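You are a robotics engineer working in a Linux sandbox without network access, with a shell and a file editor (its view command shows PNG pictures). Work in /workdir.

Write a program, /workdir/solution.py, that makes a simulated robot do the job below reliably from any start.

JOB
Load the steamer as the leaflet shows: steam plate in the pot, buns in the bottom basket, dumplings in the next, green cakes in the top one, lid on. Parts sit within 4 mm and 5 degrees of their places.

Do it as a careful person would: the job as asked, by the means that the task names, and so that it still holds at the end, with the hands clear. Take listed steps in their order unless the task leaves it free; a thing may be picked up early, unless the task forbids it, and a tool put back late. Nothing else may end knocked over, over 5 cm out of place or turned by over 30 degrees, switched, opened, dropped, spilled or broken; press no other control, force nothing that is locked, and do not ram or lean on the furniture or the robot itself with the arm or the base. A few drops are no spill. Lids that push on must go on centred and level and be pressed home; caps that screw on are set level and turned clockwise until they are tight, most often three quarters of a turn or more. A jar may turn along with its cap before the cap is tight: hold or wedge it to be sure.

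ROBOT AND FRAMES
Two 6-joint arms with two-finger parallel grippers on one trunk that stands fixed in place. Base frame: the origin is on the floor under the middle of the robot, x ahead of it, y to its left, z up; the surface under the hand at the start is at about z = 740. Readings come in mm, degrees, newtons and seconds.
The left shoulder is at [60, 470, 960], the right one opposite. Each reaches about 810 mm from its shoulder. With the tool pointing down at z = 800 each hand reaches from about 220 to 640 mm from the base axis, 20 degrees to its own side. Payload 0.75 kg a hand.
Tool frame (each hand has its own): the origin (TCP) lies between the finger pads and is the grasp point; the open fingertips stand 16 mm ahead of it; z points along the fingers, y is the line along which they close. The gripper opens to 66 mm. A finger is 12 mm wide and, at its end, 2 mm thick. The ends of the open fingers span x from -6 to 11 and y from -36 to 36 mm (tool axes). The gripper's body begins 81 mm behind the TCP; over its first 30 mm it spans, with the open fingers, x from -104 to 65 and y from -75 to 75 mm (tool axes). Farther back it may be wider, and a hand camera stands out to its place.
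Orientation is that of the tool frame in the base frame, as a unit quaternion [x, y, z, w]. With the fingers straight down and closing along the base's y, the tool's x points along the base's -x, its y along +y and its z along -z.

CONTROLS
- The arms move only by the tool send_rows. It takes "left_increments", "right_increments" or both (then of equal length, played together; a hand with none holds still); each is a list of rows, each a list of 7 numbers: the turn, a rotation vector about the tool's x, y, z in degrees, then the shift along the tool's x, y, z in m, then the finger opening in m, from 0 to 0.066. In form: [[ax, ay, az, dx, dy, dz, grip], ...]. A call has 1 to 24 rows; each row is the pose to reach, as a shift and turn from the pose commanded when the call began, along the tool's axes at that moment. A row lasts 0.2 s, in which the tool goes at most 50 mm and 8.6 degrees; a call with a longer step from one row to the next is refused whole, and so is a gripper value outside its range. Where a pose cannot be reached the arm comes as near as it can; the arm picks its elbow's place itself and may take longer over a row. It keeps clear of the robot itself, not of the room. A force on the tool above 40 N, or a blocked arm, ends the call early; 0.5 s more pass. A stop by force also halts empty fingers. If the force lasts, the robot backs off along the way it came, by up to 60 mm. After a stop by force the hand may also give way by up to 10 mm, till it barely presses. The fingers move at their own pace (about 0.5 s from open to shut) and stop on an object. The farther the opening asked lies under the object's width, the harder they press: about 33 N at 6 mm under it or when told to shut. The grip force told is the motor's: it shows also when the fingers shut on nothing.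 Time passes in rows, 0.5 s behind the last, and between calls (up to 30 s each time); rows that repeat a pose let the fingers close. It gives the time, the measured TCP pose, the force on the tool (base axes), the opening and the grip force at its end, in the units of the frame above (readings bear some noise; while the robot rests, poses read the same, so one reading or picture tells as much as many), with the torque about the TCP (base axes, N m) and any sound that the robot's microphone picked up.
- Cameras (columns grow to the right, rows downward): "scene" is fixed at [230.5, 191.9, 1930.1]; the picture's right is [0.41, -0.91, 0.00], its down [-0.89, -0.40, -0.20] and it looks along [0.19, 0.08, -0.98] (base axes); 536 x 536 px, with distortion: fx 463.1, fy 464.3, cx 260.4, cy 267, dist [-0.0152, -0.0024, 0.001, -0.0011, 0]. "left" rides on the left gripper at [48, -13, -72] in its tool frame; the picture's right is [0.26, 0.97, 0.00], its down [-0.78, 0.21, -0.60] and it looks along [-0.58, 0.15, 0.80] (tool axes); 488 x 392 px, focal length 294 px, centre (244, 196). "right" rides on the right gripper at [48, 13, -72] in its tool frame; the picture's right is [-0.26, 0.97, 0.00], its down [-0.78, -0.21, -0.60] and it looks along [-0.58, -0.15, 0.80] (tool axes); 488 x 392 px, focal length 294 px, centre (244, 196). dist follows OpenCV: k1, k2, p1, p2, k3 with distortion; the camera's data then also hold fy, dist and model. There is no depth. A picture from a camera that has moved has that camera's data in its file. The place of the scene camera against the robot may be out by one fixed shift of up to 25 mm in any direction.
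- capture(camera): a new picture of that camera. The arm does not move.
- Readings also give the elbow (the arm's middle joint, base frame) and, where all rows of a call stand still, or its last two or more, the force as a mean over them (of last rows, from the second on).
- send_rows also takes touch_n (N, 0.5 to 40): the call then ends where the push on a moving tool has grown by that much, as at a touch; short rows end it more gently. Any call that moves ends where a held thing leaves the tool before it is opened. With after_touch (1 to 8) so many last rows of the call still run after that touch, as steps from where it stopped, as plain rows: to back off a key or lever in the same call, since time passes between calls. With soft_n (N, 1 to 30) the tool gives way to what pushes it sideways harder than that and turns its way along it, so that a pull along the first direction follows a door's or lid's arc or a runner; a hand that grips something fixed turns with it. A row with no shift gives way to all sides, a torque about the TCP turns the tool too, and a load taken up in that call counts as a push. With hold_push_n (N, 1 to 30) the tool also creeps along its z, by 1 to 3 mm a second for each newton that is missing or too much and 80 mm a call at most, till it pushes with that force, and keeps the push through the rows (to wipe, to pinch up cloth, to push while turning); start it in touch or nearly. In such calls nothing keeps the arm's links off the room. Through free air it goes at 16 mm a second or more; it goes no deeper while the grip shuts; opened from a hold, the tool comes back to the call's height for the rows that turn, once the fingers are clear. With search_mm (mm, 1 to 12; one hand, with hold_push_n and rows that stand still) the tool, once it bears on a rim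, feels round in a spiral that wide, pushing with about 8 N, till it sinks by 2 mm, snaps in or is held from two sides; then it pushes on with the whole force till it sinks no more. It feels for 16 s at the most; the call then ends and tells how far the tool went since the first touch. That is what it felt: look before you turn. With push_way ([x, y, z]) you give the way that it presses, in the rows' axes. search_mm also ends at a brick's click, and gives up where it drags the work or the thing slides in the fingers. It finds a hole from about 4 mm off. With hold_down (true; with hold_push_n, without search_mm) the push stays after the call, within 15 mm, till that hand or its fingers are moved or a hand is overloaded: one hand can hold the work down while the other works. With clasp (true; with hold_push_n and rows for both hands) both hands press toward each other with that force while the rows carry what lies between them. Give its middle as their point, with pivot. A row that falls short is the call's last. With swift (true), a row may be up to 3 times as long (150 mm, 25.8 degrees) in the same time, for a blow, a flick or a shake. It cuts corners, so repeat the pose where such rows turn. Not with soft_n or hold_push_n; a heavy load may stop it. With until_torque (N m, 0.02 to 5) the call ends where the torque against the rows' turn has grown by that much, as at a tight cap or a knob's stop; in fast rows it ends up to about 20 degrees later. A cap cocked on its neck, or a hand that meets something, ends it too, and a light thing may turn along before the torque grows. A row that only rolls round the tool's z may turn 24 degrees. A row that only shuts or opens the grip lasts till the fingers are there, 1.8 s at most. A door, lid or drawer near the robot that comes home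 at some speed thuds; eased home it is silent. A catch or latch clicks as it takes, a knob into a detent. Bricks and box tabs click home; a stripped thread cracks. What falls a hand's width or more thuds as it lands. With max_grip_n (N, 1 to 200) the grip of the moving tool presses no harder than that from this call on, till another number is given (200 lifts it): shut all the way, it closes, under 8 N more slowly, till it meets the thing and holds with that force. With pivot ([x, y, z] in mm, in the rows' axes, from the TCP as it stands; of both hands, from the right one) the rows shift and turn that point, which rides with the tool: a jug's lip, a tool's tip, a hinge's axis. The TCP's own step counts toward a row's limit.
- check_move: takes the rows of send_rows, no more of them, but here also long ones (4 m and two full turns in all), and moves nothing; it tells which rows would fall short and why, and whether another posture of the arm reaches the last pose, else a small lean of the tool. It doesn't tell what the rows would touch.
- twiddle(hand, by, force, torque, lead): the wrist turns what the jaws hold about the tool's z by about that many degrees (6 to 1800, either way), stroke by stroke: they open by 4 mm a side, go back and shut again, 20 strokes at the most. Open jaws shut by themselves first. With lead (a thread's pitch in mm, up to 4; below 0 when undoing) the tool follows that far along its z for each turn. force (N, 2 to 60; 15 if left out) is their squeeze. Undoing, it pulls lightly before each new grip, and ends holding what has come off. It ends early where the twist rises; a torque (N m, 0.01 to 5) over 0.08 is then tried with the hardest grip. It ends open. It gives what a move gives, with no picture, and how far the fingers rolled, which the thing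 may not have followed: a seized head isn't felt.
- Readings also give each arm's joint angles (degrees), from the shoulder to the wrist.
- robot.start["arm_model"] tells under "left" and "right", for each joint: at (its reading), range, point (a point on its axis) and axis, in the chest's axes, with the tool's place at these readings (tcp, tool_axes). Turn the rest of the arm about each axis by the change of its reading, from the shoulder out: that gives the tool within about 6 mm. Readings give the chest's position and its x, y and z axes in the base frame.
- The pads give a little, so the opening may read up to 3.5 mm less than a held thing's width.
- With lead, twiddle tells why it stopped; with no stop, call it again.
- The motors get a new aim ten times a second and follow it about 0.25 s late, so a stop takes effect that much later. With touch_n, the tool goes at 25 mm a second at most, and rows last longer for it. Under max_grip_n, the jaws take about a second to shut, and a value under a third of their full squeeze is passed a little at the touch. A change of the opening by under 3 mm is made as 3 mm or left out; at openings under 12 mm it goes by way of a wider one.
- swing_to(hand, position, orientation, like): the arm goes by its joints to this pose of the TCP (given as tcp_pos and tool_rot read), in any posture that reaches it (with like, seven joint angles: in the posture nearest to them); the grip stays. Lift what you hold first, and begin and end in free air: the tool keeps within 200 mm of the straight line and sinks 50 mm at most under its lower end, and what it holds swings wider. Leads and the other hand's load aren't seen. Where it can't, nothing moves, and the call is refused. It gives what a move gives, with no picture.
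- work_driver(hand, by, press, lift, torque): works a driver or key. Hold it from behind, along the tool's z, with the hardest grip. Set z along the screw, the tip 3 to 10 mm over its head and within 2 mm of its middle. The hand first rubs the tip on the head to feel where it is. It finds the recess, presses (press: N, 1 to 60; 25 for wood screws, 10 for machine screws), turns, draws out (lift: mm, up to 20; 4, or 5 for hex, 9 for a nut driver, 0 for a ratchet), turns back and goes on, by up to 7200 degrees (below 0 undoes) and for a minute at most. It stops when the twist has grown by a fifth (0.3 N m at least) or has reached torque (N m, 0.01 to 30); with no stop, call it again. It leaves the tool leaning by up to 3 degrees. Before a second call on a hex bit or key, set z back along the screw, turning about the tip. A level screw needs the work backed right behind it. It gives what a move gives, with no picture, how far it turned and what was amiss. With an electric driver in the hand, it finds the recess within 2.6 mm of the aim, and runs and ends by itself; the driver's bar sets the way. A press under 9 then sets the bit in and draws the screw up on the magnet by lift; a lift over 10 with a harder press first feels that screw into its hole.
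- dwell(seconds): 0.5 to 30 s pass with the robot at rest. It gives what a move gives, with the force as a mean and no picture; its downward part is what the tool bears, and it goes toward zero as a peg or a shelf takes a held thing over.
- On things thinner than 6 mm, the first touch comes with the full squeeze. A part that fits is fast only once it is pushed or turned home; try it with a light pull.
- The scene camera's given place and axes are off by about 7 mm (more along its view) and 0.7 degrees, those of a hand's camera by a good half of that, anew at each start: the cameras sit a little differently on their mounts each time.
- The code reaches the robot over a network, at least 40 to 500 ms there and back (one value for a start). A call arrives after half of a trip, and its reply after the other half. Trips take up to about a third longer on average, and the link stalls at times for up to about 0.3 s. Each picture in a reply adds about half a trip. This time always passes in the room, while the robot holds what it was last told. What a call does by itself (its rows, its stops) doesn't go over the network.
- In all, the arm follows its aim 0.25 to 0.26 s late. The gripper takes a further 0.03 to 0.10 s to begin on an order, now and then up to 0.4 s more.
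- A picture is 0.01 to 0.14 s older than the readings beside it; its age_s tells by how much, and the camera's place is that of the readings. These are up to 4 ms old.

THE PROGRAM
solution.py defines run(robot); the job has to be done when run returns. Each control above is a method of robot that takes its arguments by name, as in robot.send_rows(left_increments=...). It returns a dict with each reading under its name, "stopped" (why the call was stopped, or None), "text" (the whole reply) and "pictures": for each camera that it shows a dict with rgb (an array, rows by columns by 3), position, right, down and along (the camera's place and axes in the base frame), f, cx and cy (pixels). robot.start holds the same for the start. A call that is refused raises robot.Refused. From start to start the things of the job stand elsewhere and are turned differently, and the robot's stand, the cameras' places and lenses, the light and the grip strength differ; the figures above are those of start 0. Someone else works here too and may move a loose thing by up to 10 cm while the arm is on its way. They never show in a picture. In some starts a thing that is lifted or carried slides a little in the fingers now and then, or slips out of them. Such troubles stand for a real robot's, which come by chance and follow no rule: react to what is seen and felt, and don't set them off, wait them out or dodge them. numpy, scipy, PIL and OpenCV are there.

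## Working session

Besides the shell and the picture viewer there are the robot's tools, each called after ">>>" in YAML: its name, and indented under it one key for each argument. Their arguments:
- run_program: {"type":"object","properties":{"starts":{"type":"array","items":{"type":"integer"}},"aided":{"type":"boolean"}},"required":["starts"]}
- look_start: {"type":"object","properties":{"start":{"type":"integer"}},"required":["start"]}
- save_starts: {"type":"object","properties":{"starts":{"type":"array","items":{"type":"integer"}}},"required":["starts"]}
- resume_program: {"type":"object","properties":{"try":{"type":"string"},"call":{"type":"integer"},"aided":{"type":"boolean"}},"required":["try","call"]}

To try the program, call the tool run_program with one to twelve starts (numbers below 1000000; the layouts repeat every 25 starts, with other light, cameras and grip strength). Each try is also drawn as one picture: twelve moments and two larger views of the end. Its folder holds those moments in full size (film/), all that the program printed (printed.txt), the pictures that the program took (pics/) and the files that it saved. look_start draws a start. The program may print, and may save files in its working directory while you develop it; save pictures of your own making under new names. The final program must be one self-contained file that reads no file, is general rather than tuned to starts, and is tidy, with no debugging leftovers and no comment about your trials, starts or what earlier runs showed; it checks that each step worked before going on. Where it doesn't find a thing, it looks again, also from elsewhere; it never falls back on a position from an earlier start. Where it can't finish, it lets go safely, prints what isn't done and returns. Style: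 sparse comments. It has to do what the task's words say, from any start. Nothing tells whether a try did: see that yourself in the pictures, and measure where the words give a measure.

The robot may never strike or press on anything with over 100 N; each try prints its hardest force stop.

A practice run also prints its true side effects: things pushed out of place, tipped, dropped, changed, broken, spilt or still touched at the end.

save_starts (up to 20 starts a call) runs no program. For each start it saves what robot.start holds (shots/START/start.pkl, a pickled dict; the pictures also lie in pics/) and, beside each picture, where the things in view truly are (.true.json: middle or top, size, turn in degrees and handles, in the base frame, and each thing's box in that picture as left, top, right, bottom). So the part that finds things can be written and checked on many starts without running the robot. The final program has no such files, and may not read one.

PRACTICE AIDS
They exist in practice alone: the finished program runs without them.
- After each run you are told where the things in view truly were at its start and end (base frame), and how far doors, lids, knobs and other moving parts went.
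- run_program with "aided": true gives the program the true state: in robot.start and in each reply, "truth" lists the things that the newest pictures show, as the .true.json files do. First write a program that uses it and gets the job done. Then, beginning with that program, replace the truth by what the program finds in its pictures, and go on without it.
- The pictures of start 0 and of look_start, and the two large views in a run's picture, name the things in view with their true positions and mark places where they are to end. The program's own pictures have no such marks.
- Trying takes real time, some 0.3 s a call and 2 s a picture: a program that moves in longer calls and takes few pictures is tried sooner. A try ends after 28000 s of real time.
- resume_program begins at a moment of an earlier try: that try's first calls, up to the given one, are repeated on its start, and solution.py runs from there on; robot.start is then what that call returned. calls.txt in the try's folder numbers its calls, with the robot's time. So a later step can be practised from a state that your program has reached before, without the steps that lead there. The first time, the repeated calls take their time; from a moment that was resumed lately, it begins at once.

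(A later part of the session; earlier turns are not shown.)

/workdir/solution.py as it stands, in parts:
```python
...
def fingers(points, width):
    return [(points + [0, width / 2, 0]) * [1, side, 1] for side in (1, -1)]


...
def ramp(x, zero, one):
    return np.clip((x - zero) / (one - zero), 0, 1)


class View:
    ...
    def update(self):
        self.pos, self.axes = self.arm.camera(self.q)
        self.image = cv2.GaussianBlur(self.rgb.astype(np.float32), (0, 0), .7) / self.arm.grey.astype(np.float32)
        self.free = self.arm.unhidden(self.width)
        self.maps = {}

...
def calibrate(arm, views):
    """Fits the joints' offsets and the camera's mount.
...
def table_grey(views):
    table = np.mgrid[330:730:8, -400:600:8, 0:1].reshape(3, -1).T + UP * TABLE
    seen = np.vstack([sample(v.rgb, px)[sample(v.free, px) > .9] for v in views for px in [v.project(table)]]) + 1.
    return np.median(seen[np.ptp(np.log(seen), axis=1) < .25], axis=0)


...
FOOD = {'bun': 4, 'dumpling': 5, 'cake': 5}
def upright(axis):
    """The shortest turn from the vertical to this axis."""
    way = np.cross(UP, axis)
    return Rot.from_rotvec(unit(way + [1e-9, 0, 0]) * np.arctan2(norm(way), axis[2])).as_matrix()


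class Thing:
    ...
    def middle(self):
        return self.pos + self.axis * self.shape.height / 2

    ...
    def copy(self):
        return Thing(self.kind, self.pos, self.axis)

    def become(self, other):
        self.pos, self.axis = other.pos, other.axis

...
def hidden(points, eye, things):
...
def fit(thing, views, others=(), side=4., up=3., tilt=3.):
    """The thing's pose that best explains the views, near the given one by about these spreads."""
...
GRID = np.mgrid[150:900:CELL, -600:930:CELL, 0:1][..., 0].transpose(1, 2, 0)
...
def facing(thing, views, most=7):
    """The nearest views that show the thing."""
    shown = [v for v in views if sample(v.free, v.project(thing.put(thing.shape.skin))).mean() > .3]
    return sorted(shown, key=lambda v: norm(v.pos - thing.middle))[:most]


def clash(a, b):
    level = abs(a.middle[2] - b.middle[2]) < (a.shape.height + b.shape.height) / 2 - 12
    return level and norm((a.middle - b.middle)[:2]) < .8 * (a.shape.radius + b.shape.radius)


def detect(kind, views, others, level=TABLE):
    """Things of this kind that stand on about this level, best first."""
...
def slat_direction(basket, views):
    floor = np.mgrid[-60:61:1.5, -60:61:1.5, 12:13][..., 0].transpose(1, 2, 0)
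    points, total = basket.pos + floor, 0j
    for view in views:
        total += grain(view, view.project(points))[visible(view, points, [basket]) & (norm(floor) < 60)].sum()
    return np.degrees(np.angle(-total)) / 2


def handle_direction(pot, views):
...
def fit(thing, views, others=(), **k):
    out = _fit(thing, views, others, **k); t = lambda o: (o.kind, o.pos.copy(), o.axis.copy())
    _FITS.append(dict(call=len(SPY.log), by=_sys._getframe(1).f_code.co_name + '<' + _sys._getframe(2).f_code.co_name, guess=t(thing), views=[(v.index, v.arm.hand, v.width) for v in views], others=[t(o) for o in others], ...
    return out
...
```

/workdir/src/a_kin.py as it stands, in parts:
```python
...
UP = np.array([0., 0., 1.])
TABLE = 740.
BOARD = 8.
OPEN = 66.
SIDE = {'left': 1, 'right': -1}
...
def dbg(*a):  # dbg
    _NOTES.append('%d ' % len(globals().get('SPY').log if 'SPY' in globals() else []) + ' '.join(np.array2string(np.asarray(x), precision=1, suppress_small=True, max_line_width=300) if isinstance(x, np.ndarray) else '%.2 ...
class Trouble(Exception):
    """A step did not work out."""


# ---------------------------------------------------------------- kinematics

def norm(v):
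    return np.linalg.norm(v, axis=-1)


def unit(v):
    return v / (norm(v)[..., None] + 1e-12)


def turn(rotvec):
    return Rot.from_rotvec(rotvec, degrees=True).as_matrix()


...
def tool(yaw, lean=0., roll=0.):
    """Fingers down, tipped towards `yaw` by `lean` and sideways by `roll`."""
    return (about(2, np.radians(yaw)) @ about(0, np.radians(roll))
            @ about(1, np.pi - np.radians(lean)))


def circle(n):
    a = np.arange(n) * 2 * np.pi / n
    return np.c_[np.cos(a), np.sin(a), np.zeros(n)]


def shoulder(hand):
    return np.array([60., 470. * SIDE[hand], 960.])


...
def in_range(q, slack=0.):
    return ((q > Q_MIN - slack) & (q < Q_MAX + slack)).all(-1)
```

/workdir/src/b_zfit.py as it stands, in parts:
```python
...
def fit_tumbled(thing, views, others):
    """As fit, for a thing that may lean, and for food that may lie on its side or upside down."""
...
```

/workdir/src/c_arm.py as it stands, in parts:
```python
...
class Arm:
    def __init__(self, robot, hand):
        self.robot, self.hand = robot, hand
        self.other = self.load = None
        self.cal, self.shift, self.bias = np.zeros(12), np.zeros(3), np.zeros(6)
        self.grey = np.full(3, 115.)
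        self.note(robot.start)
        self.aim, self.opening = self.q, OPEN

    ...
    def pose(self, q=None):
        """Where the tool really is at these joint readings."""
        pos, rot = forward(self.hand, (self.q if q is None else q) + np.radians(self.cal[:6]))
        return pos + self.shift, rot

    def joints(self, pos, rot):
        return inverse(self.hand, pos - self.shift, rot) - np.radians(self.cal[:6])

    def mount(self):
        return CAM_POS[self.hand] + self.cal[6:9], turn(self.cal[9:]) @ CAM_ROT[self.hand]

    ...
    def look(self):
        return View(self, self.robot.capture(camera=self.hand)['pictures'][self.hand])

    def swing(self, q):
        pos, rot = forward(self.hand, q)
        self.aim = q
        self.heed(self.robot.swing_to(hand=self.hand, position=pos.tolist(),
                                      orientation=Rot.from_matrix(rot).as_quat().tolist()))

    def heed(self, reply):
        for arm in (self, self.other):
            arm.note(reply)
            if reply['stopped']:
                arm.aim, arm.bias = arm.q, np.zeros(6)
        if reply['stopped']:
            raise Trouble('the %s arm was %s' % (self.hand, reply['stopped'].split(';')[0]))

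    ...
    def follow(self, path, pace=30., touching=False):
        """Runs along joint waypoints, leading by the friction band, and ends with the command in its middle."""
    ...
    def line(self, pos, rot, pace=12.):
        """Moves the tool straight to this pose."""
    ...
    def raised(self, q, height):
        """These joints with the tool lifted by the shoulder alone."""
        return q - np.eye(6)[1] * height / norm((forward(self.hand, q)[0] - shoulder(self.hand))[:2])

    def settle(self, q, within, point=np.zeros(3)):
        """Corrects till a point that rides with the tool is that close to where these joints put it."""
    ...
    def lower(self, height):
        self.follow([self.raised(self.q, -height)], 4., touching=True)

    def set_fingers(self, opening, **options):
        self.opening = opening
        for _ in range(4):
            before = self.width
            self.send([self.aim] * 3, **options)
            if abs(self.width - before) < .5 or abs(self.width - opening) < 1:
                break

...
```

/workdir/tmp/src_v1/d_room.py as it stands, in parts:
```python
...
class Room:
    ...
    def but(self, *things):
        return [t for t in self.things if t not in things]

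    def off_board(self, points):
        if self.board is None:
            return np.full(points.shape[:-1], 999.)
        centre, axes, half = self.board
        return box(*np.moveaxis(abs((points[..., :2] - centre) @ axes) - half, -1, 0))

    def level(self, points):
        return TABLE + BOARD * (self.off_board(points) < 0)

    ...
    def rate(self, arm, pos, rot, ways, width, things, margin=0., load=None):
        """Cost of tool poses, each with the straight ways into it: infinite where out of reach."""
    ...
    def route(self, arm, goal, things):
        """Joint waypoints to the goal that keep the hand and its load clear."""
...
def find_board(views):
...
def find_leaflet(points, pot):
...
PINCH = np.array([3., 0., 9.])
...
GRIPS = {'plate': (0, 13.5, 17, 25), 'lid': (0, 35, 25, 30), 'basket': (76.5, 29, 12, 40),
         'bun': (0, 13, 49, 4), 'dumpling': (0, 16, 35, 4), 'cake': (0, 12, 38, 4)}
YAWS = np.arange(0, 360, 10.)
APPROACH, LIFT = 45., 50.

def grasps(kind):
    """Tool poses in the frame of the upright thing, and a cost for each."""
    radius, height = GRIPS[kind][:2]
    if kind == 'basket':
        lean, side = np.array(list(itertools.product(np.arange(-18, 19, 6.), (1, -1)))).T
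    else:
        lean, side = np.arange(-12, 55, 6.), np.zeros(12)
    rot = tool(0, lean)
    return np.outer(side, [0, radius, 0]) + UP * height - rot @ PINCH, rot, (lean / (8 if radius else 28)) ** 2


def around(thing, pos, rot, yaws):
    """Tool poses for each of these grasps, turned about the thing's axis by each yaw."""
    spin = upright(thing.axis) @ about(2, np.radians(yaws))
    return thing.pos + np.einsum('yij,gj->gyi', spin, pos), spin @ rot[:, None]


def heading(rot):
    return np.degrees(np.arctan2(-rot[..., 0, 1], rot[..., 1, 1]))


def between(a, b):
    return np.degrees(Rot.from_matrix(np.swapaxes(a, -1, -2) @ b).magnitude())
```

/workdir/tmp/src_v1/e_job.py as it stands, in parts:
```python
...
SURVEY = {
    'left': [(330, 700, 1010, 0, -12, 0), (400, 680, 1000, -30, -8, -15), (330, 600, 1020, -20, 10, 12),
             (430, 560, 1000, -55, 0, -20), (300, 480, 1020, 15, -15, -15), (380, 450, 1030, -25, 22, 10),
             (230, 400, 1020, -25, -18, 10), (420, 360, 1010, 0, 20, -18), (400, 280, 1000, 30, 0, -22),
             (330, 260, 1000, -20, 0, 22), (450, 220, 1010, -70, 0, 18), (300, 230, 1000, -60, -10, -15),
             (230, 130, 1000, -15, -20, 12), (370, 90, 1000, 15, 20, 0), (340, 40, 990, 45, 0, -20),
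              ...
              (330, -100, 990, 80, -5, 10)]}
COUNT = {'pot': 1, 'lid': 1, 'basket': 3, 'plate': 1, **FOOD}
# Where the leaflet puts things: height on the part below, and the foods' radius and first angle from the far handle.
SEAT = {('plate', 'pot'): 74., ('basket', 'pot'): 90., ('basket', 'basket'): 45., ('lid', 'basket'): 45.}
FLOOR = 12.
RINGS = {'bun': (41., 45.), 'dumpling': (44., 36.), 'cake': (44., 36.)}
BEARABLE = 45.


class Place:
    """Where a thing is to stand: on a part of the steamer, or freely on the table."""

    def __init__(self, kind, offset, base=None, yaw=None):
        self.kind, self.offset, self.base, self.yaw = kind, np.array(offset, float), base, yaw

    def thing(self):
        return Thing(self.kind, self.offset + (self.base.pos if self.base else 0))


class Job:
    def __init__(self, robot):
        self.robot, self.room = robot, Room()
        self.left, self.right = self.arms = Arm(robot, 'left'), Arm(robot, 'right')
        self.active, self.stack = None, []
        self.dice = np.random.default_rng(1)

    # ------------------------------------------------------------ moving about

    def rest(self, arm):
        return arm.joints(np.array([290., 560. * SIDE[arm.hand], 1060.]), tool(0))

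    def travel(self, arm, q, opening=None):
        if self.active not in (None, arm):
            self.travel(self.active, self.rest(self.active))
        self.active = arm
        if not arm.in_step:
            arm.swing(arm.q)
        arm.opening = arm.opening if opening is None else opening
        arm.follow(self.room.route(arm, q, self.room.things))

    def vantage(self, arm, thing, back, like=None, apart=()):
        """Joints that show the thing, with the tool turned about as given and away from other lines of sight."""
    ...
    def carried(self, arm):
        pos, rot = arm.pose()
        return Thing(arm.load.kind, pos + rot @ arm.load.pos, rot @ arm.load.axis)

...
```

```bash
cd /workdir && awk '$1>=318 && $1<=336' runs/011_start4/notes.txt | cut -c1-170; echo; awk '$1>=410 && $1<=424' runs/011_start4/notes.txt | cut -c1-170
```

```text
318 TROUBLE a bun was lost
318   plan left bun grasp 0 yaw 220.00 cost 3.33 16.86
318 TRANSFER left bun [415.4 219.2 747.6] [558.6 234.8 842.4]
318   plan left bun grasp 0 yaw 220.00 cost 3.33 16.86
318    route 0 0 0.00 [195.3 234.2]
319    follow right 20 [-1.8  1.3  4.3] [ 0.2 -1.4  0.3 -0.1 -0.4  0.2] 66.00
319    route 0 0 0.00 [45.  28.7]
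320    follow left 18 [-1.6 -2.2 -0.6] [-0.2  0.1 -0.  -0.4  0.1  0.3] 66.00
321   refit bun [415.7 216.3 763.8] [ 0.8 -2.  -0.3] tilt 4.53 match 0.59 48
321   refit bun [414.9 140.  765.3] [ 0.8  0.4 -0.1] tilt 3.22 match 0.51 48
321   plan left bun grasp 0 yaw 180.00 cost 4.74 18.27
321    route 0 0 0.00 [28.8 28.4]
322    follow left 18 [ 1.4 -3.6  1.1] [ 0.1 -0.  -0.3 -0.8 -0.6  0.5] 66.00
323   refit bun [415.5 216.9 765.1] [-0.2  0.6  1.3] tilt 4.59 match 0.68 48
323   refit bun [415.6 216.8 764.8] [ 0.1 -0.1 -0.3] tilt 5.43 match 0.63 96
324    follow left 3 [ 1.2 -0.7  0. ] [-0.   0.1 -0.1  0.4 -0.3  0.1] 66.00
325    follow left 6 [ 0.4 -1.3  0.5] [ 0.  -0.1  0.1 -0.1 -0.5  0.2] 66.00
327 grasped bun 49.10 [ 2.1 -0.6 -0.9]
328    follow left 7 [-1.1 -1.1 -1.6] [ 0.   0.4 -0.4 -0.9  0.5  0.8] 49.10
328   put 9.85 [559.6 230.5 864.1] -75.33
328    route 12 0 0.00 [30.9 14.6]
330    follow left 24 [-0.4 -1.9 -4.1] [-0.1  1.  -1.1 -0.3  0.6  0.4] 49.10
331   load [-2.2  0.9 -0.2] axis [-0.  -0.1 -0. ] match 0.50 37 49.10
331   base [ 0.2 -0.  -0.2] 0.77 151
331   put 16.37 [558.3 232.4 864.2] -75.70
334    follow left 5 [-0.3  1.  -4.6] [ 0.1  0.4  0.1 -0.   0.   0. ] 59.10
334 search bun [561.5 233.  853.9]
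335    route 7 0 0.00 [13.3 45. ]
336    follow left 11 [-0.3  0.5  3.4] [-0.  -0.4 -0.   0.2  0.1  0.1] 66.00

410    follow right 20 [-0.6 -0.   2.4] [ 0.3 -0.8  0.2 -0.4 -0.4  0.3] 66.00
410    route 0 0 0.00 [237.5  92.4]
411    follow left 20 [-0.9 -0.2  0.2] [-0.1 -0.1  0.1 -0.   0.  -0. ] 66.00
412   refit bun [414.7 139.7 765.3] [-0.2 -0.2 -0.1] tilt 2.85 match 0.84 48
412   refit dumpling [321.2  74.3 763.5] [0. 0. 0.] tilt 0.68 match 0.00 0
412   plan left bun grasp 0 yaw 250.00 cost 1.95 15.50
412    route 0 0 0.00 [45.  28.4]
413    follow left 19 [ 0.3 -1.  -0.3] [-0.   0.2 -0.3 -0.1  0.1  0.1] 66.00
414   refit bun [415.6 138.9 765. ] [ 0.9 -0.9 -0.2] tilt 2.80 match 0.75 48
414   refit bun [415.4 139.2 764.3] [-0.2  0.3 -0.7] tilt 3.78 match 0.68 96
415    follow left 3 [ 0.1  1.6 -1. ] [ 0.1  0.1  0.1 -0.   0.   0.1] 66.00
416    follow left 5 [ 1.2  0.3 -0.1] [ 0.2  0.2 -0.4 -0.1  0.3  0.3] 66.00
418 grasped bun 49.10 [-0.3  1.9 -2.3]
419    follow left 7 [-1.  -1.2 -0.1] [-0.2  0.1 -0.3 -0.1  0.3  0.2] 49.10
419   put 17.09 [559.3 230.7 863.3] -85.15
419    route 12 0 0.00 [35.5 14.4]
420    follow left 13 [ 0.5 -1.1 -0.6] [-0.1  1.  -1.8 -0.   1.   0.1] 49.00
421   load [-0.6 -0.2 -2.8] axis [-0. -0. -0.] match 0.54 36 49.00
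421   base [-0.2  0.2  0.2] 0.78 151
421   put 33.47 [559.2 232.  860.9] -85.17
424    follow left 5 [-0.3  0.4 -5.3] [ 0.   0.3  0.4  0.  -0.3 -0.1] 59.30
424 search bun [560.3 234.4 856.7]
```

```bash
cd /workdir && python3 - <<'E'
import re
p='src/a_kin.py'; s=open(p).read()
s=s.replace('''    """A step did not work out."""
''','''    """A step did not work out."""


class Slip(Trouble):
    """The load has left the fingers."""
''')
open(p,'w').write(s)

p='src/c_arm.py'; s=open(p).read()
s=s.replace('''        if reply['stopped']:
            raise Trouble(''','''        if self.load and (self.width < 5 or 'left the tool' in (reply['stopped'] or '')):
            raise Slip('the %s slipped out of the fingers' % self.load.kind)
        if reply['stopped']:
            raise Trouble(''')
open(p,'w').write(s)

p='src/d_room.py'; s=open(p).read()
a=s.index('def grasps(kind):'); b=s.index('def around(')
s=s[:a]+'''def tumbled(thing):
    return thing.kind in FOOD and thing.tilt > 40


def grasps(thing):
    """Tool poses in the thing's own frame, and a cost for each."""
    radius, height = GRIPS[thing.kind][:2]
    lean, side = np.arange(-12, 55, 6.), 0
    if radius:
        lean, side = np.array(list(itertools.product(np.arange(-18, 19, 6.), (1, -1)))).T
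    cost = (lean / (8 if radius else 28)) ** 2
    if tumbled(thing):
        lean = np.arange(-174, 181, 6.)
        lean = lean[abs(abs(lean) - thing.tilt) < 58]
        height, cost = min(height, thing.shape.height - height), 0 * lean
    rot = tool(0, lean)
    return np.outer(side, [0, radius, 0]) + UP * height - rot @ PINCH, rot, cost


def tipped(shape, pos, rot, tip):
    """These tool poses once the thing is tipped about the fingers' line, so that they stand steeper."""
    if not tip:
        return pos, rot
    lean = np.degrees(np.arctan2(-rot[:, 2, 0], -rot[:, 2, 2]))
    spin = turn(rot[..., 1] * np.where(lean > 6, tip, -tip)[:, None])
    return np.einsum('gij,gj->gi', spin, pos) - np.outer((spin[:, 2] @ shape.dome.T).min(1), UP), spin @ rot


'''+s[b:]
open(p,'w').write(s)

p='src/e_job.py'; s=open(p).read()
head=s[:s.index("COUNT = {")]
body='''COUNT = {'pot': 1, 'lid': 1, 'basket': 3, 'plate': 1, **FOOD}
# Where the leaflet puts things: height on the part below, and the foods' radius and first angle from the far handle.
SEAT = {('plate', 'pot'): 74., ('basket', 'pot'): 90., ('basket', 'basket'): 45., ('lid', 'basket'): 45.}
FLOOR = 12.
RINGS = {'bun': (41., 45.), 'dumpling': (44., 36.), 'cake': (44., 36.)}
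# The tilt from which food falls back on its foot.
RIGHTS_ITSELF = {'bun': 55., 'dumpling': 20., 'cake': 35.}
EASY, BEARABLE = 22., 45.
TRIES = 9


class Place:
    """Where a thing is to be let go: on a part of the steamer, or freely on the table."""

    def __init__(self, kind, offset, base=None, yaw=None, tip=0.):
        self.kind, self.offset, self.base, self.yaw, self.tip = kind, np.array(offset, float), base, yaw, tip
        self.nudge, self.twist, self.misses = np.zeros(3), 0., 0

    def thing(self):
        return Thing(self.kind, self.offset + (self.base.pos if self.base else 0))

    def missed(self, thing):
        """Leads the next attempt against this one's error."""
        self.misses += 1
        off = (thing.pos - self.thing().pos) * [1, 1, 0]
        if norm(off) < 6:
            self.nudge = .6 * self.nudge - .4 * off
        if self.yaw is not None and abs(half_turn(thing.yaw - self.yaw)) < 10:
            self.twist = .6 * self.twist - .4 * half_turn(thing.yaw - self.yaw)


def half_turn(angle):
    return (angle + 90) % 180 - 90


def apart(a, b):
    return norm((a.pos - b.pos)[:2])


class Job:
    def __init__(self, robot):
        self.robot, self.room = robot, Room()
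        self.left, self.right = self.arms = Arm(robot, 'left'), Arm(robot, 'right')
        self.left.other, self.right.other = self.right, self.left
        self.active, self.stack = None, []
        self.dice = np.random.default_rng(1)
        self.to_do = ['steam plate', 'bottom basket', 'buns', 'middle basket', 'dumplings', 'top basket', 'cakes', 'lid']

    # ------------------------------------------------------------ moving about

    def rest(self, arm):
        return arm.joints(np.array([290., 560. * SIDE[arm.hand], 1060.]), tool(0))

    def travel(self, arm, q):
        if self.active not in (None, arm):
            self.travel(self.active, self.rest(self.active))
        self.active = arm
        if not arm.load:
            arm.opening = OPEN
        arm.follow(self.room.route(arm, q, self.room.things))

    def vantage(self, arm, thing, back, like, used):
        """Joints that show the thing, with the tool turned about as given and away from used lines of sight."""
        yaw, lean, far = np.mgrid[0:360:15., -15:61:15., 1:3.1:.5].reshape(3, -1)
        rot, radius = tool(yaw, lean), thing.shape.radius
        aim = np.outer(far, [5 - .5 * radius, 0, back + radius])
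        pos = thing.middle - np.einsum('nij,nj->ni', rot, aim)
        cost = self.room.rate(arm, pos, rot, [], OPEN, self.room.things, margin=10)
        cost += 5 * (far - 1) + (lean / 40) ** 2 + between(rot, arm.pose()[1] if like is None else like) / 40
        eye = pos + rot @ arm.mount()[0]
        for other in used:
            cost += 6 * ramp(unit(eye - thing.middle) @ unit(other - thing.middle), np.cos(.5), 1)
        order, skin = np.argsort(cost)[:25], thing.put(thing.shape.skin[::3] * [.9, .9, 1] + UP * 2)
        others = [t for t in self.room.things if not clash(t, thing)]
        best = min(order, key=lambda i: cost[i] + 12 * hidden(skin, eye[i], others).mean())
        if cost[best] > 100:
            raise Trouble('the %s cannot be looked at' % thing.kind)
        return arm.joints(pos[best], rot[best])

    def view(self, arm, thing, back=70., like=None, used=()):
        self.travel(arm, self.vantage(arm, thing, back, like, used))
        return arm.look()

    def views(self, arm, thing, count, back=70.):
        views = []
        for _ in range(count):
            views.append(self.view(arm, thing, back, used=[v.pos for v in views]))
        return views

    def nearer_arm(self, thing):
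        return self.left if thing.pos[1] > 0 or (self.active is self.left and thing.pos[1] > -80) else self.right

    # ------------------------------------------------------------ mapping

    def sweep(self, arm, jitter=0.):
        views = []
        for station in SURVEY[arm.hand]:
            station = station + self.dice.uniform(-1, 1, 6) * jitter * [25, 25, 10, 10, 5, 5]
            q = arm.joints(station[:3], tool(*station[3:]))
            if in_range(q) and self.room.gaps(*body(arm, q[None], OPEN), self.room.things).min() > 25:
                self.travel(arm, q)
                views.append(arm.look())
        return views

    def spot_all(self, views):
        found = []
        for kind, count in COUNT.items():
            found += detect(kind, views, found, most=count)
        return found

    def align(self, arm, found, known):
        """Levels the arm's frame on the table and lays it over what the other arm has seen."""
        flat = [t for t in found if t.tilt < 6 and abs(self.room.off_board(t.pos)) > 15]
        pairs = [(t.pos, k.pos) for t in found for k in known if t.kind == k.kind and norm(t.pos - k.pos) < 35]
        pairs, feet = np.reshape(pairs, (-1, 2, 3)), np.reshape([t.pos for t in flat], (-1, 3))

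        def moved(points, v):
            rel = points - shoulder(arm.hand)
            pitched = rel + np.radians(v[1]) * np.cross(unit(np.cross(UP, rel)), rel)
            return shoulder(arm.hand) + pitched @ turn(UP * v[0]).T + v[2:]

        def errors(v):
            return np.r_[moved(feet, v)[:, 2] - self.room.level(feet),
                         (moved(pairs[:, 0], v) - pairs[:, 1])[:, :2].ravel() / 2, v / [1, .4, 8, 8, 6]]

        v = least_squares(errors, np.zeros(5), loss='soft_l1').x
        arm.cal[:2] += v[:2]
        arm.shift = arm.shift + v[2:]
        dbg('align', arm.hand, v, len(pairs), errors(v)[:len(feet)])

    def survey(self):
        for arm in self.arms[::-1]:
            arm.swing(self.rest(arm))
        views, features = {}, []
        for arm in self.arms:
            views[arm] = []
            for jitter in (0., 1., 1.):
                views[arm] += self.sweep(arm, jitter)
                points, doubt = calibrate(arm, views[arm])
                dbg('calibrated', arm.hand, len(points), float(doubt), arm.cal)
                if doubt < .45:
                    break
            else:
                raise Trouble('the %s camera could not be calibrated' % arm.hand)
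            features.append(points)
            arm.grey = table_grey(views[arm])
            for view in views[arm]:
                view.update()
            self.room.board = find_board(views[arm])
            self.align(arm, self.spot_all(views[arm]), self.room.things)
            for view in views[arm]:
                view.update()
            self.merge(arm, self.spot_all(views[arm]), views[arm])
        self.room.board = find_board(views[self.left] + views[self.right])
        self.room.extent = cv2.convexHull(np.float32([t.pos[:2] for t in self.room.things]))
        self.stack = [self.stock('pot', 1)[0]]
        self.room.leaflet = find_leaflet(np.vstack(features), self.stack[0])
        dbg('board', self.room.board, 'leaflet', self.room.leaflet)
        for t in self.room.things: dbg('thing', t.kind, t.middle, float(t.tilt), float(t.match), t.points, t.yaw)
        for kind, count in COUNT.items():
            self.stock(kind, count - (kind == 'pot'))

    def merge(self, arm, found, views):
        for thing in found:
            twins = [t for t in self.room.things if clash(t, thing)]
            if not twins:
                self.room.things.append(thing)
                if thing.kind == 'basket':
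                    thing.yaw = slat_direction(thing, facing(thing, views))
            elif twins[0].kind == thing.kind in ('plate', *FOOD) and thing.pos[1] * SIDE[arm.hand] > 0:
                twins[0].become(thing)

    def levels(self, kind):
        """The heights at which a thing of this kind can have come to lie."""
        top = [t for t in self.stack if t.kind != 'plate' or kind in FOOD][-1:]
        if kind in FOOD:
            return [z + k for z in [TABLE] + [t.pos[2] + FLOOR - BOARD / 2 for t in top] for k in (0, 20)]
        return [TABLE + 4, TABLE + 22] + [t.pos[2] + SEAT.get((kind, t.kind), 0) + 4 for t in top]

    def stock(self, kind, count):
        """The things of this kind that are not stacked yet. Looks all over for more while there are too few."""
        for arm in self.arms * 2 + (None,):
            known = [t for t in self.room.but(*self.stack) if t.kind == kind]
            if len(known) >= count:
                return known
            if arm:
                dbg('STOCK', kind, len(known), count, arm.hand)
                views = self.sweep(arm, 1.)
                if self.stack and arm is self.left:
                    views += self.views(arm, self.stack[-1], 2)
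                self.merge(arm, detect(kind, views, self.room.things, self.levels(kind), count - len(known)), views)
        raise Trouble('a %s cannot be found' % kind)

    def lying_on(self, part):
        return [t for t in self.room.things if t.kind in FOOD and t.middle[2] > part.pos[2]
                and norm((t.middle - part.pos)[:2]) < part.shape.radius - 8]

    def refit(self, thing, views, least=.5, **spreads):
        """Updates the thing from the views. False if it is not there, None if they do not show its place."""
        seen = fit(thing, views, self.room.but(thing), **spreads)
        dbg('  refit', thing.kind, seen.middle, seen.middle - thing.middle, 'tilt', float(seen.tilt), 'match', float(seen.match), seen.points) if seen.points else None
        if seen.points < 20:
            return None
        if seen.match > least:
            thing.become(seen)
        return seen.match > least

    def search(self, thing):
        """Looks around for a thing that is no longer where it was, and drops it from the map if it is gone."""
        dbg('SEARCH', thing.kind, thing.pos)
        arm, others, views = self.nearer_arm(thing), self.room.but(thing), []
        centre = Thing('lid', thing.pos)
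        for _ in range(5):
            views.append(self.view(arm, centre, 100., used=[v.pos for v in views]))
            found = detect(thing.kind, views, others, self.levels(thing.kind)) if len(views) > 1 else []
            if found:
                thing.become(found[0])
                dbg('found', thing.middle, float(thing.tilt), float(found[0].match), found[0].points)
                close = self.views(self.nearer_arm(thing), thing, 3)
                seen = fit_tumbled(thing, close, others)
                dbg('examined', seen.middle, float(seen.tilt), float(seen.match), seen.points)
                if seen.match > .5:
                    thing.become(seen)
                    if thing.kind == 'basket':
                        thing.yaw = slat_direction(thing, close)
                    return
        self.room.things.remove(thing)
        raise Trouble('a %s is gone from its place' % thing.kind)

    # ------------------------------------------------------------ planning

    def pick_costs(self, arm, thing, things, roomy=(18, 8)):
        pos, rot = around(thing, *grasps(thing)[:2], YAWS)
        ways, width = [-rot[..., 2] * APPROACH, UP * LIFT], GRIPS[thing.kind][2]
        return np.array([self.room.rate(arm, pos, rot, ways, min(width + k, OPEN), things + [thing]) for k in roomy])

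    def put_costs(self, arm, place, things, pos, rot, yaws=YAWS):
        goal = place.thing()
        pos, rot = around(goal, *tipped(goal.shape, pos, rot, place.tip), yaws)
        return self.room.rate(arm, pos, rot, [UP * LIFT], GRIPS[goal.kind][2] + 7, things)

    def plan(self, arm, thing, place):
        """Cost, tool pose and opening of the best grasp that also serves at the place."""
        others, (pos, rot, cost) = self.room.but(thing), grasps(thing)
        pick = self.pick_costs(arm, thing, others) + cost[:, None]
        put = self.put_costs(arm, place, others, pos, rot, YAWS + (0 if place.yaw is None else place.yaw - thing.yaw))
        any_way = put.min(1, keepdims=True)
        if place.yaw is not None:
            any_way = np.minimum(any_way + 20, np.minimum(put, np.roll(put, len(YAWS) // 2, 1)))
        total = pick + any_way
        k, g, y = np.unravel_index(np.argmin(total), total.shape)
        pos, rot = around(thing, pos[g:g + 1], rot[g:g + 1], YAWS[y:y + 1])
        dbg('  plan', arm.hand, thing.kind, 'grasp', int(g), 'yaw', float(YAWS[y]), 'cost', float(pick[k, g, y]), float(total[k, g, y]))
        return total[k, g, y], pos[0, 0], rot[0, 0], min(GRIPS[thing.kind][2] + (18, 8)[k], OPEN)

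    def level_spots(self, radius):
        spots = GRID[::4, ::4].reshape(-1, 3)
        edge = self.room.off_board(spots)
        on_table = np.array([cv2.pointPolygonTest(self.room.extent, tuple(s[:2]), True) > 0 for s in spots])
        spots = spots[(edge < -28) | (on_table & (edge > radius + 8))]
        return spots + np.outer(self.room.level(spots), UP)

    def best_relay(self, thing, place, things, tip=0., drop=0.):
        """Cost, arm, place and food in the way for bringing the thing to where the left arm can take it on."""
        pos, rot, cost = grasps(Thing(thing.kind, thing.pos))
        final = self.put_costs(self.left, place, things, pos, rot).min(1) + cost
        pos, rot, cost = grasps(thing)
        spots = self.level_spots(thing.shape.radius)
        gaps = np.array([norm((spots - t.pos)[:, :2]) - t.shape.radius - 14 * (t.kind == 'pot')
                         for t in things]) - thing.shape.radius
        movable = [thing.kind not in FOOD and t.kind in FOOD and t in self.room.things for t in things]
        cleared = (gaps < 10) & np.array(movable)[:, None]
        room = np.where(cleared, 99, gaps).min(0)
        crowding = np.where(room > 8, 8 * np.exp(-abs(room) / (60 if tumbled(thing) else 12)), np.inf)
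        crowding += 6 * cleared.sum(0) + norm(spots - thing.pos) / 80
        best = np.inf, None, None, []
        for arm in self.arms:
            pick, tried = self.pick_costs(arm, thing, things).min((0, 2)) + cost, []
            far = np.array([norm((spots - shoulder(hand))[:, :2]) for hand in ('left', arm.hand)])
            for i in np.argsort(crowding + (np.maximum(far - 560, 0) ** 2).sum(0) / 2500):
                if len(tried) < 10 and pick.min() + crowding[i] < best[0] and all(norm(spots[i] - s) > 25 for s in tried):
                    tried.append(spots[i])
                    there = Place(thing.kind, spots[i] + UP * drop, tip=tip)
                    rest = list(itertools.compress(things, ~cleared[:, i]))
                    total = ((pick + self.put_costs(arm, there, rest, pos, rot).min(1)).min() + crowding[i]
                             + (self.pick_costs(self.left, Thing(thing.kind, spots[i]), rest, (18,)).min((0, 2)) + final).min())
                    if total < best[0]:
                        best = total, arm, there, list(itertools.compress(things, cleared[:, i]))
        dbg('  relay', thing.kind, tip, drop, float(best[0]), best[1] and best[1].hand, best[2] and best[2].offset, [t.kind for t in best[3]])
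        return best

    # ------------------------------------------------------------ handling

    def approach(self, arm, thing, place):
        """Brings the open fingers before the thing and measures it. Returns the tool pose and opening that grasp it."""
        cost, pos, rot, opening = self.plan(arm, thing, place)
        views = [self.view(arm, thing, like=rot, used=[pos - rot[..., 2] * APPROACH + rot @ arm.mount()[0]])]
        tilt = {'dumpling': 8., 'cake': 8.}.get(thing.kind, 2.)
        for attempt in range(5):
            before = thing.middle
            if not self.refit(thing, views[-1:], .4, side=7., up=2., tilt=tilt):
                self.search(thing)
                raise Trouble('the %s had been moved' % thing.kind)
            if attempt and norm(thing.middle - before) < 6:
                self.refit(thing, views[-2:], .4, side=3., up=3., tilt=tilt)
                pos = pos + thing.middle - before
                if norm(pos - arm.pose()[0] - rot[..., 2] * APPROACH) < 9:
                    return pos, rot, opening
            if thing.kind == 'basket':
                thing.yaw = slat_direction(thing, views[-1:])
            for other in self.room.but(thing, *self.stack):
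                if apart(other, thing) < 110 + thing.shape.radius:
                    if self.refit(other, views[-1:], .3, side=4., up=1.5, tilt=2.) is False:
                        self.confirm(other)
            cost, pos, rot, opening = self.plan(arm, thing, place)
            if cost > 4 * BEARABLE:
                raise Trouble('the %s cannot be grasped there' % thing.kind)
            self.travel(arm, arm.joints(pos - rot[..., 2] * APPROACH, rot))
            views.append(arm.look())
        raise Trouble('the %s does not keep still' % thing.kind)

    def confirm(self, thing):
        if not self.refit(thing, self.views(self.nearer_arm(thing), thing, 1), side=4., up=2., tilt=4.):
            self.search(thing)

    def take(self, arm, thing, place):
        pos, rot, opening = self.approach(arm, thing, place)
        radius, _, width, force = GRIPS[thing.kind]
        arm.set_fingers(opening)
        arm.line(pos, rot)
        for _ in range(3):
            arm.set_fingers(0., max_grip_n=force)
            if arm.width < width + 2.5:
                break
            arm.lower(-2.)
        dbg('grasped', thing.kind, arm.width, (arm.pose()[0] - pos) @ rot)
        if not width - 3.3 < arm.width < width + 2.5:
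            raise Trouble('the grasp missed the %s' % thing.kind)
        pos, rot = arm.taken_at = arm.pose()
        self.room.things.remove(thing)
        arm.load = Thing(thing.kind, (thing.pos - pos) @ rot, thing.axis @ rot)
        arm.load.pos[1] += radius * np.sign(arm.load.middle[1]) - arm.load.middle[1]
        arm.load.yaw = None if thing.yaw is None else thing.yaw - heading(rot)
        arm.grasp = arm.load.copy()
        self.check_load(arm, arm.look())  # dbg
        arm.line(pos + UP * LIFT, rot)

    def check_load(self, arm, view):
        """Refits the load, which can slide between the pads and swing about their line."""
        (pos, rot), guess = arm.pose(), arm.carried(arm.grasp)
        turns = rot.T * np.array([[1.], [1. if guess.kind == 'bun' else 4.], [1.]])
        modes = np.vstack([np.c_[rot.T * np.array([[3.], [.5], [3.]]), np.zeros((3, 3))],
                           np.c_[np.cross(np.radians(turns), guess.middle - pos - rot @ PINCH), turns]])
        seen = fit(guess, [view], modes=modes)
        dbg('  load', (seen.middle - guess.middle) @ rot, 'axis', 57.3 * (seen.axis - guess.axis) @ rot, 'match', float(seen.match), seen.points, arm.width)
        if seen.points > 15 and seen.match > .4:
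            arm.load.become(Thing(seen.kind, (seen.pos - pos) @ rot, seen.axis @ rot))

    def put_pose(self, arm, place, shift=0., keep=False):
        """The tool pose that stands the load on its place: the best one, or the one turned as now."""
        (pos, rot), held, goal = arm.pose(), arm.carried(arm.load), place.thing()
        pos, rot = ((pos - held.pos) @ upright(held.axis))[None], (upright(held.axis).T @ rot)[None]
        turned = heading(tipped(goal.shape, pos, rot, place.tip)[1][0])
        yaws, extra = heading(arm.pose()[1]) - turned + (np.zeros(1) if keep else np.arange(-180, 180, 5.)), 0
        if place.yaw is not None:
            twist = half_turn(place.yaw + place.twist - arm.load.yaw - heading(arm.pose()[1]))
            extra = 0 if keep else 20 * (np.arange(-180, 180, 5) % 180 != 0)
            yaws = yaws + (0 if keep and abs(twist) > 15 else twist)
        if not keep:
            cost = self.put_costs(arm, place, self.room.things, pos, rot, yaws)[0] + extra
            dbg('  put', float(cost.min()))
            if cost.min() > 4 * BEARABLE:
                raise Trouble('the %s cannot be put down as it is held' % held.kind)
            yaws = yaws[[np.argmin(cost)]]
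        pos, rot = around(goal, *tipped(goal.shape, pos, rot, place.tip), yaws)
        return pos[0, 0] + place.nudge + shift, rot[0, 0]

    def put(self, arm, thing, place):
        food, shift = thing.kind in FOOD, 0.
        self.check_load(arm, arm.look())
        pos, rot = self.put_pose(arm, place)
        self.travel(arm, arm.joints(pos + UP * LIFT, rot))
        view = arm.look()
        self.check_load(arm, view)
        if place.base and food:
            seen = fit(place.base, [view], self.room.but(place.base) + [arm.carried(arm.load)], side=2., up=.7, tilt=.3)
            dbg('  base', seen.pos - place.base.pos, float(seen.match), seen.points)
            if seen.points > 40 and seen.match > .5:
                shift = seen.pos - place.base.pos
        hover, within = (6., .8) if food else (17., .6)
        for first in (True, False):
            pos, rot = self.put_pose(arm, place, shift, keep=True)
            q = arm.raised(arm.joints(pos, rot), hover)
            if first:
                arm.line(*arm.pose(q))
                self.check_load(arm, arm.look())
            elif place.base:
                arm.settle(q, within, arm.load.pos)
        arm.lower(arm.pose()[0][2] - pos[2] + (.5 if food else 2.5))
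        dbg('  down', arm.carried(arm.load).pos - place.thing().pos, float(arm.carried(arm.load).tilt))
        self.release(arm, thing, None if place.tip else place.thing())

    def release(self, arm, thing, there=None):
        thing.become(there or arm.carried(arm.load))
        thing.yaw = None if arm.load.yaw is None else arm.load.yaw + heading(arm.pose()[1])
        self.room.things.append(thing)
        arm.load = None
        self.back_off(arm, thing)

    def back_off(self, arm, thing):
        arm.set_fingers(min(GRIPS[thing.kind][2] + (7 if thing.kind in FOOD else 14), OPEN))
        pos, rot = arm.pose()
        arm.line(pos + UP * LIFT, rot, 8.)

    def transfer(self, arm, thing, place):
        dbg('TRANSFER', arm.hand, thing.kind, thing.pos, place.thing().pos, place.tip)
        try:
            self.take(arm, thing, place)
            self.put(arm, thing, place)
        except Trouble as trouble:
            dbg('failed:', trouble)
            self.recover(arm, thing, isinstance(trouble, Slip))
            raise

    def recover(self, arm, thing, slipped):
        """Frees the hand after a transfer went wrong: puts the load back, or looks where it fell."""
        if not arm.load:
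            if arm.opening < OPEN:
                self.back_off(arm, thing)
            return
        if not slipped:
            try:
                pos, rot = arm.taken_at
                self.travel(arm, arm.joints(pos + UP * LIFT, rot))
                arm.line(pos, rot, 8.)
            except Trouble as trouble:
                print('while putting back:', trouble)
        below = Thing(thing.kind, arm.carried(arm.load).middle)
        floors = [t.pos[2] + FLOOR for t in self.stack if apart(t, below) < t.shape.radius]
        below.pos[2] = max(floors + [self.room.level(below.pos)])
        self.release(arm, thing, below)
        self.search(thing)

    def relay(self, thing, place, to_beat=np.inf, reserved=()):
        """Sets the thing down where the left arm gets at it well, unless that costs more than given.

        Food that has tumbled is turned towards upright on the way.
        """
        ways, things = [(0., 0.)], self.room.but(thing) + list(reserved)
        if tumbled(thing):
            most = RIGHTS_ITSELF[thing.kind]
            ways += [(most / 2, 0.), (most, 0.), (most, 10.), (most, 22.)] + [(90., 0.)] * (thing.tilt > 125)
        options = []
        for tip, drop in ways:
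            options.append(self.best_relay(thing, place, things, tip, drop))
            if options[-1][0] < BEARABLE:
                break
        cost, arm, there, in_way = min(options, key=lambda option: option[0])
        if min(cost, to_beat) > 3 * BEARABLE:
            raise Trouble('the %s is out of reach' % thing.kind)
        if cost >= to_beat:
            return False
        for piece in in_way:
            self.set_aside(piece, [there.thing()])
        overturned = tumbled(thing)
        self.transfer(arm, thing, there)
        if overturned:
            self.search(thing)
        return True

    def set_aside(self, piece, reserved=()):
        self.relay(piece, Place(piece.kind, UP * 270, self.stack[0]), reserved=reserved)

    def bring(self, thing, place):
        for relays in range(4):
            direct = self.plan(self.left, thing, place)[0]
            if direct < EASY or (relays and not tumbled(thing)) or not self.relay(thing, place, direct):
                break
        self.transfer(self.left, thing, place)

    # ------------------------------------------------------------ the leaflet's steps

    def measure(self, part, count):
        """Fits a part on the steamer from fresh views, and the pot in case it was pushed."""
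        pot, views = self.stack[0], self.views(self.left, part, count)
        seen = fit(pot, views, self.room.but(pot), side=2., up=.5, tilt=.1)
        dbg('  pot', seen.pos - pot.pos, float(seen.match), seen.points)
        if seen.points > 100 and seen.match > .6 and apart(seen, pot) > 1:
            shift = (seen.pos - pot.pos) * [1, 1, 0]
            for thing in self.stack:
                thing.pos = thing.pos + shift
        if not self.refit(part, views, side=3., up=3., tilt=1.5):
            self.search(part)
        elif part.kind == 'basket':
            part.yaw = slat_direction(part, views)
        return views

    def seated(self, part, place):
        self.measure(part, 4)
        off = max(apart(part, self.stack[0]), apart(part, place.base))
        twist = 0 if place.yaw is None else abs(half_turn(part.yaw - place.yaw))
        dbg('SEATED', part.kind, part.pos - place.thing().pos, 'pot', (part.pos - self.stack[0].pos)[:2], float(part.tilt), float(twist))
        slack = min(place.misses, 3)
        return (off < 2.4 + .4 * slack and twist < 2.8 + .5 * slack
                and abs(part.pos[2] - place.thing().pos[2]) < 3 + .3 * slack and part.tilt < 1.5 + .3 * slack)

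    def seat(self, kind, base):
        """Sets a part on the steamer, if need be again, till it is measured to sit in its place."""
        pot, part = self.stack[0], None
        to_axis = (pot.pos - base.pos) * [1, 1, 0]
        place = Place(kind, UP * SEAT[kind, base.kind] + to_axis / max(norm(to_axis), 1), base,
                      pot.yaw if kind == 'basket' else None)
        for _ in range(TRIES):
            if part not in self.room.things:
                part = min(self.stock(kind, 1), key=lambda t: apart(t, pot))
            try:
                for piece in self.lying_on(part):
                    self.set_aside(piece)
                self.bring(part, place)
                if self.seated(part, place):
                    covered = [t for t in self.lying_on(base) if t not in self.lying_on(part)]
                    self.room.things = self.room.but(*covered)
                    self.stack.append(part)
                    return part
                place.missed(part)
            except Trouble as trouble:
                print('trying again:', trouble)
        raise Trouble('the %s could not be seated' % kind)

    def inspect(self, basket):
        """Measures the basket and all that lies in it."""
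        views = self.views(self.left, basket, 2)
        if not self.refit(basket, views, side=1.5, up=1., tilt=.3):
            raise Trouble('the steamer is not where it was')
        for piece in self.lying_on(basket):
            if self.refit(piece, views, .6, side=3., up=1.5, tilt=1. if piece.kind == 'bun' else 4.) is False:
                self.search(piece)

    def next_move(self, basket, kind, places):
        """The piece to move next and its place in the basket, or None when all lie right."""
        pieces, inside = self.stock(kind, len(places)), self.lying_on(basket)
        for piece in inside:
            place = min(places, key=lambda p: apart(p.thing(), piece))
            dbg('  lies', piece.kind, piece.pos - place.thing().pos, float(piece.tilt), place.misses)
            crowded = any(apart(place.thing(), other) < 1.9 * piece.shape.radius for other in inside if other is not piece)
            if piece.kind != kind or (crowded and apart(place.thing(), piece) > 12):
                return piece, None
        for piece in sorted(inside, key=lambda t: -min(apart(p.thing(), t) for p in places)):
            place = min(places, key=lambda p: apart(p.thing(), piece))
            if (apart(place.thing(), piece) > 2.5 + .5 * place.misses or piece.tilt > 12
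                    or piece.pos[2] - place.thing().pos[2] > 5):
                place.missed(piece)
                return piece, place
        for place in places:
            if all(apart(place.thing(), piece) > 12 for piece in inside):
                return min([t for t in pieces if t not in inside], key=lambda t: norm(t.pos - shoulder('left'))), place

    def fill(self, basket, kind):
        """Lays the food in its ring, the far places first."""
        pot, (radius, first) = self.stack[0], RINGS[kind]
        yaw = pot.yaw + half_turn(basket.yaw - pot.yaw) / 2 + first
        slots = circle(FOOD[kind]) @ turn(UP * yaw).T * radius + UP * FLOOR + (pot.pos - basket.pos) * [.5, .5, 0]
        places = [Place(kind, s, basket) for s in sorted(slots, key=lambda s: -norm(basket.pos + s - shoulder('left')))]
        for attempt in range(2 * TRIES + len(places)):
            try:
                if attempt:
                    self.inspect(basket)
                move = self.next_move(basket, kind, places)
                if not move:
                    return
                self.bring(*move) if move[1] else self.set_aside(move[0])
            except Trouble as trouble:
                print('trying again:', trouble)
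        raise Trouble('the %ss could not be laid in their places' % kind)

    def load(self):
        self.survey()
        pot = base = self.stack[0]
        pot.yaw = handle_direction(pot, self.measure(pot, 4))
        dbg('pot', pot.pos, float(pot.yaw))
        self.seat('plate', pot)
        self.to_do.pop(0)
        for kind in FOOD:
            base = self.seat('basket', base)
            self.to_do.pop(0)
            self.fill(base, kind)
            self.to_do.pop(0)
        self.seat('lid', base)
        self.to_do.pop(0)

    def park(self):
        if self.active:
            self.travel(self.active, self.rest(self.active))


def run(robot):
    job = Job(robot)
    for work in (job.load, job.park):
        try:
            work()
        except (Trouble, robot.Refused) as trouble:
            print('stopped:', trouble)
    print('not done: ' + ', '.join(job.to_do) if job.to_do else 'the steamer is loaded')
'''
open(p,'w').write(head+body)

p='src/c_arm.py'; s=open(p).read()
s=s.replace('''        self.other = self.load = None
''','''        self.other = self.load = self.grasp = self.taken_at = None
''')
s=s.replace('''    def mount(self):''','''    def carried(self, load):
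        """Where a thing is that is given in the tool's frame."""
        pos, rot = self.pose()
        return Thing(load.kind, pos + rot @ load.pos, rot @ load.axis)

    def mount(self):''')
open(p,'w').write(s)
E
./build.sh && wc -l solution.py
```

```text
1557 solution.py
```

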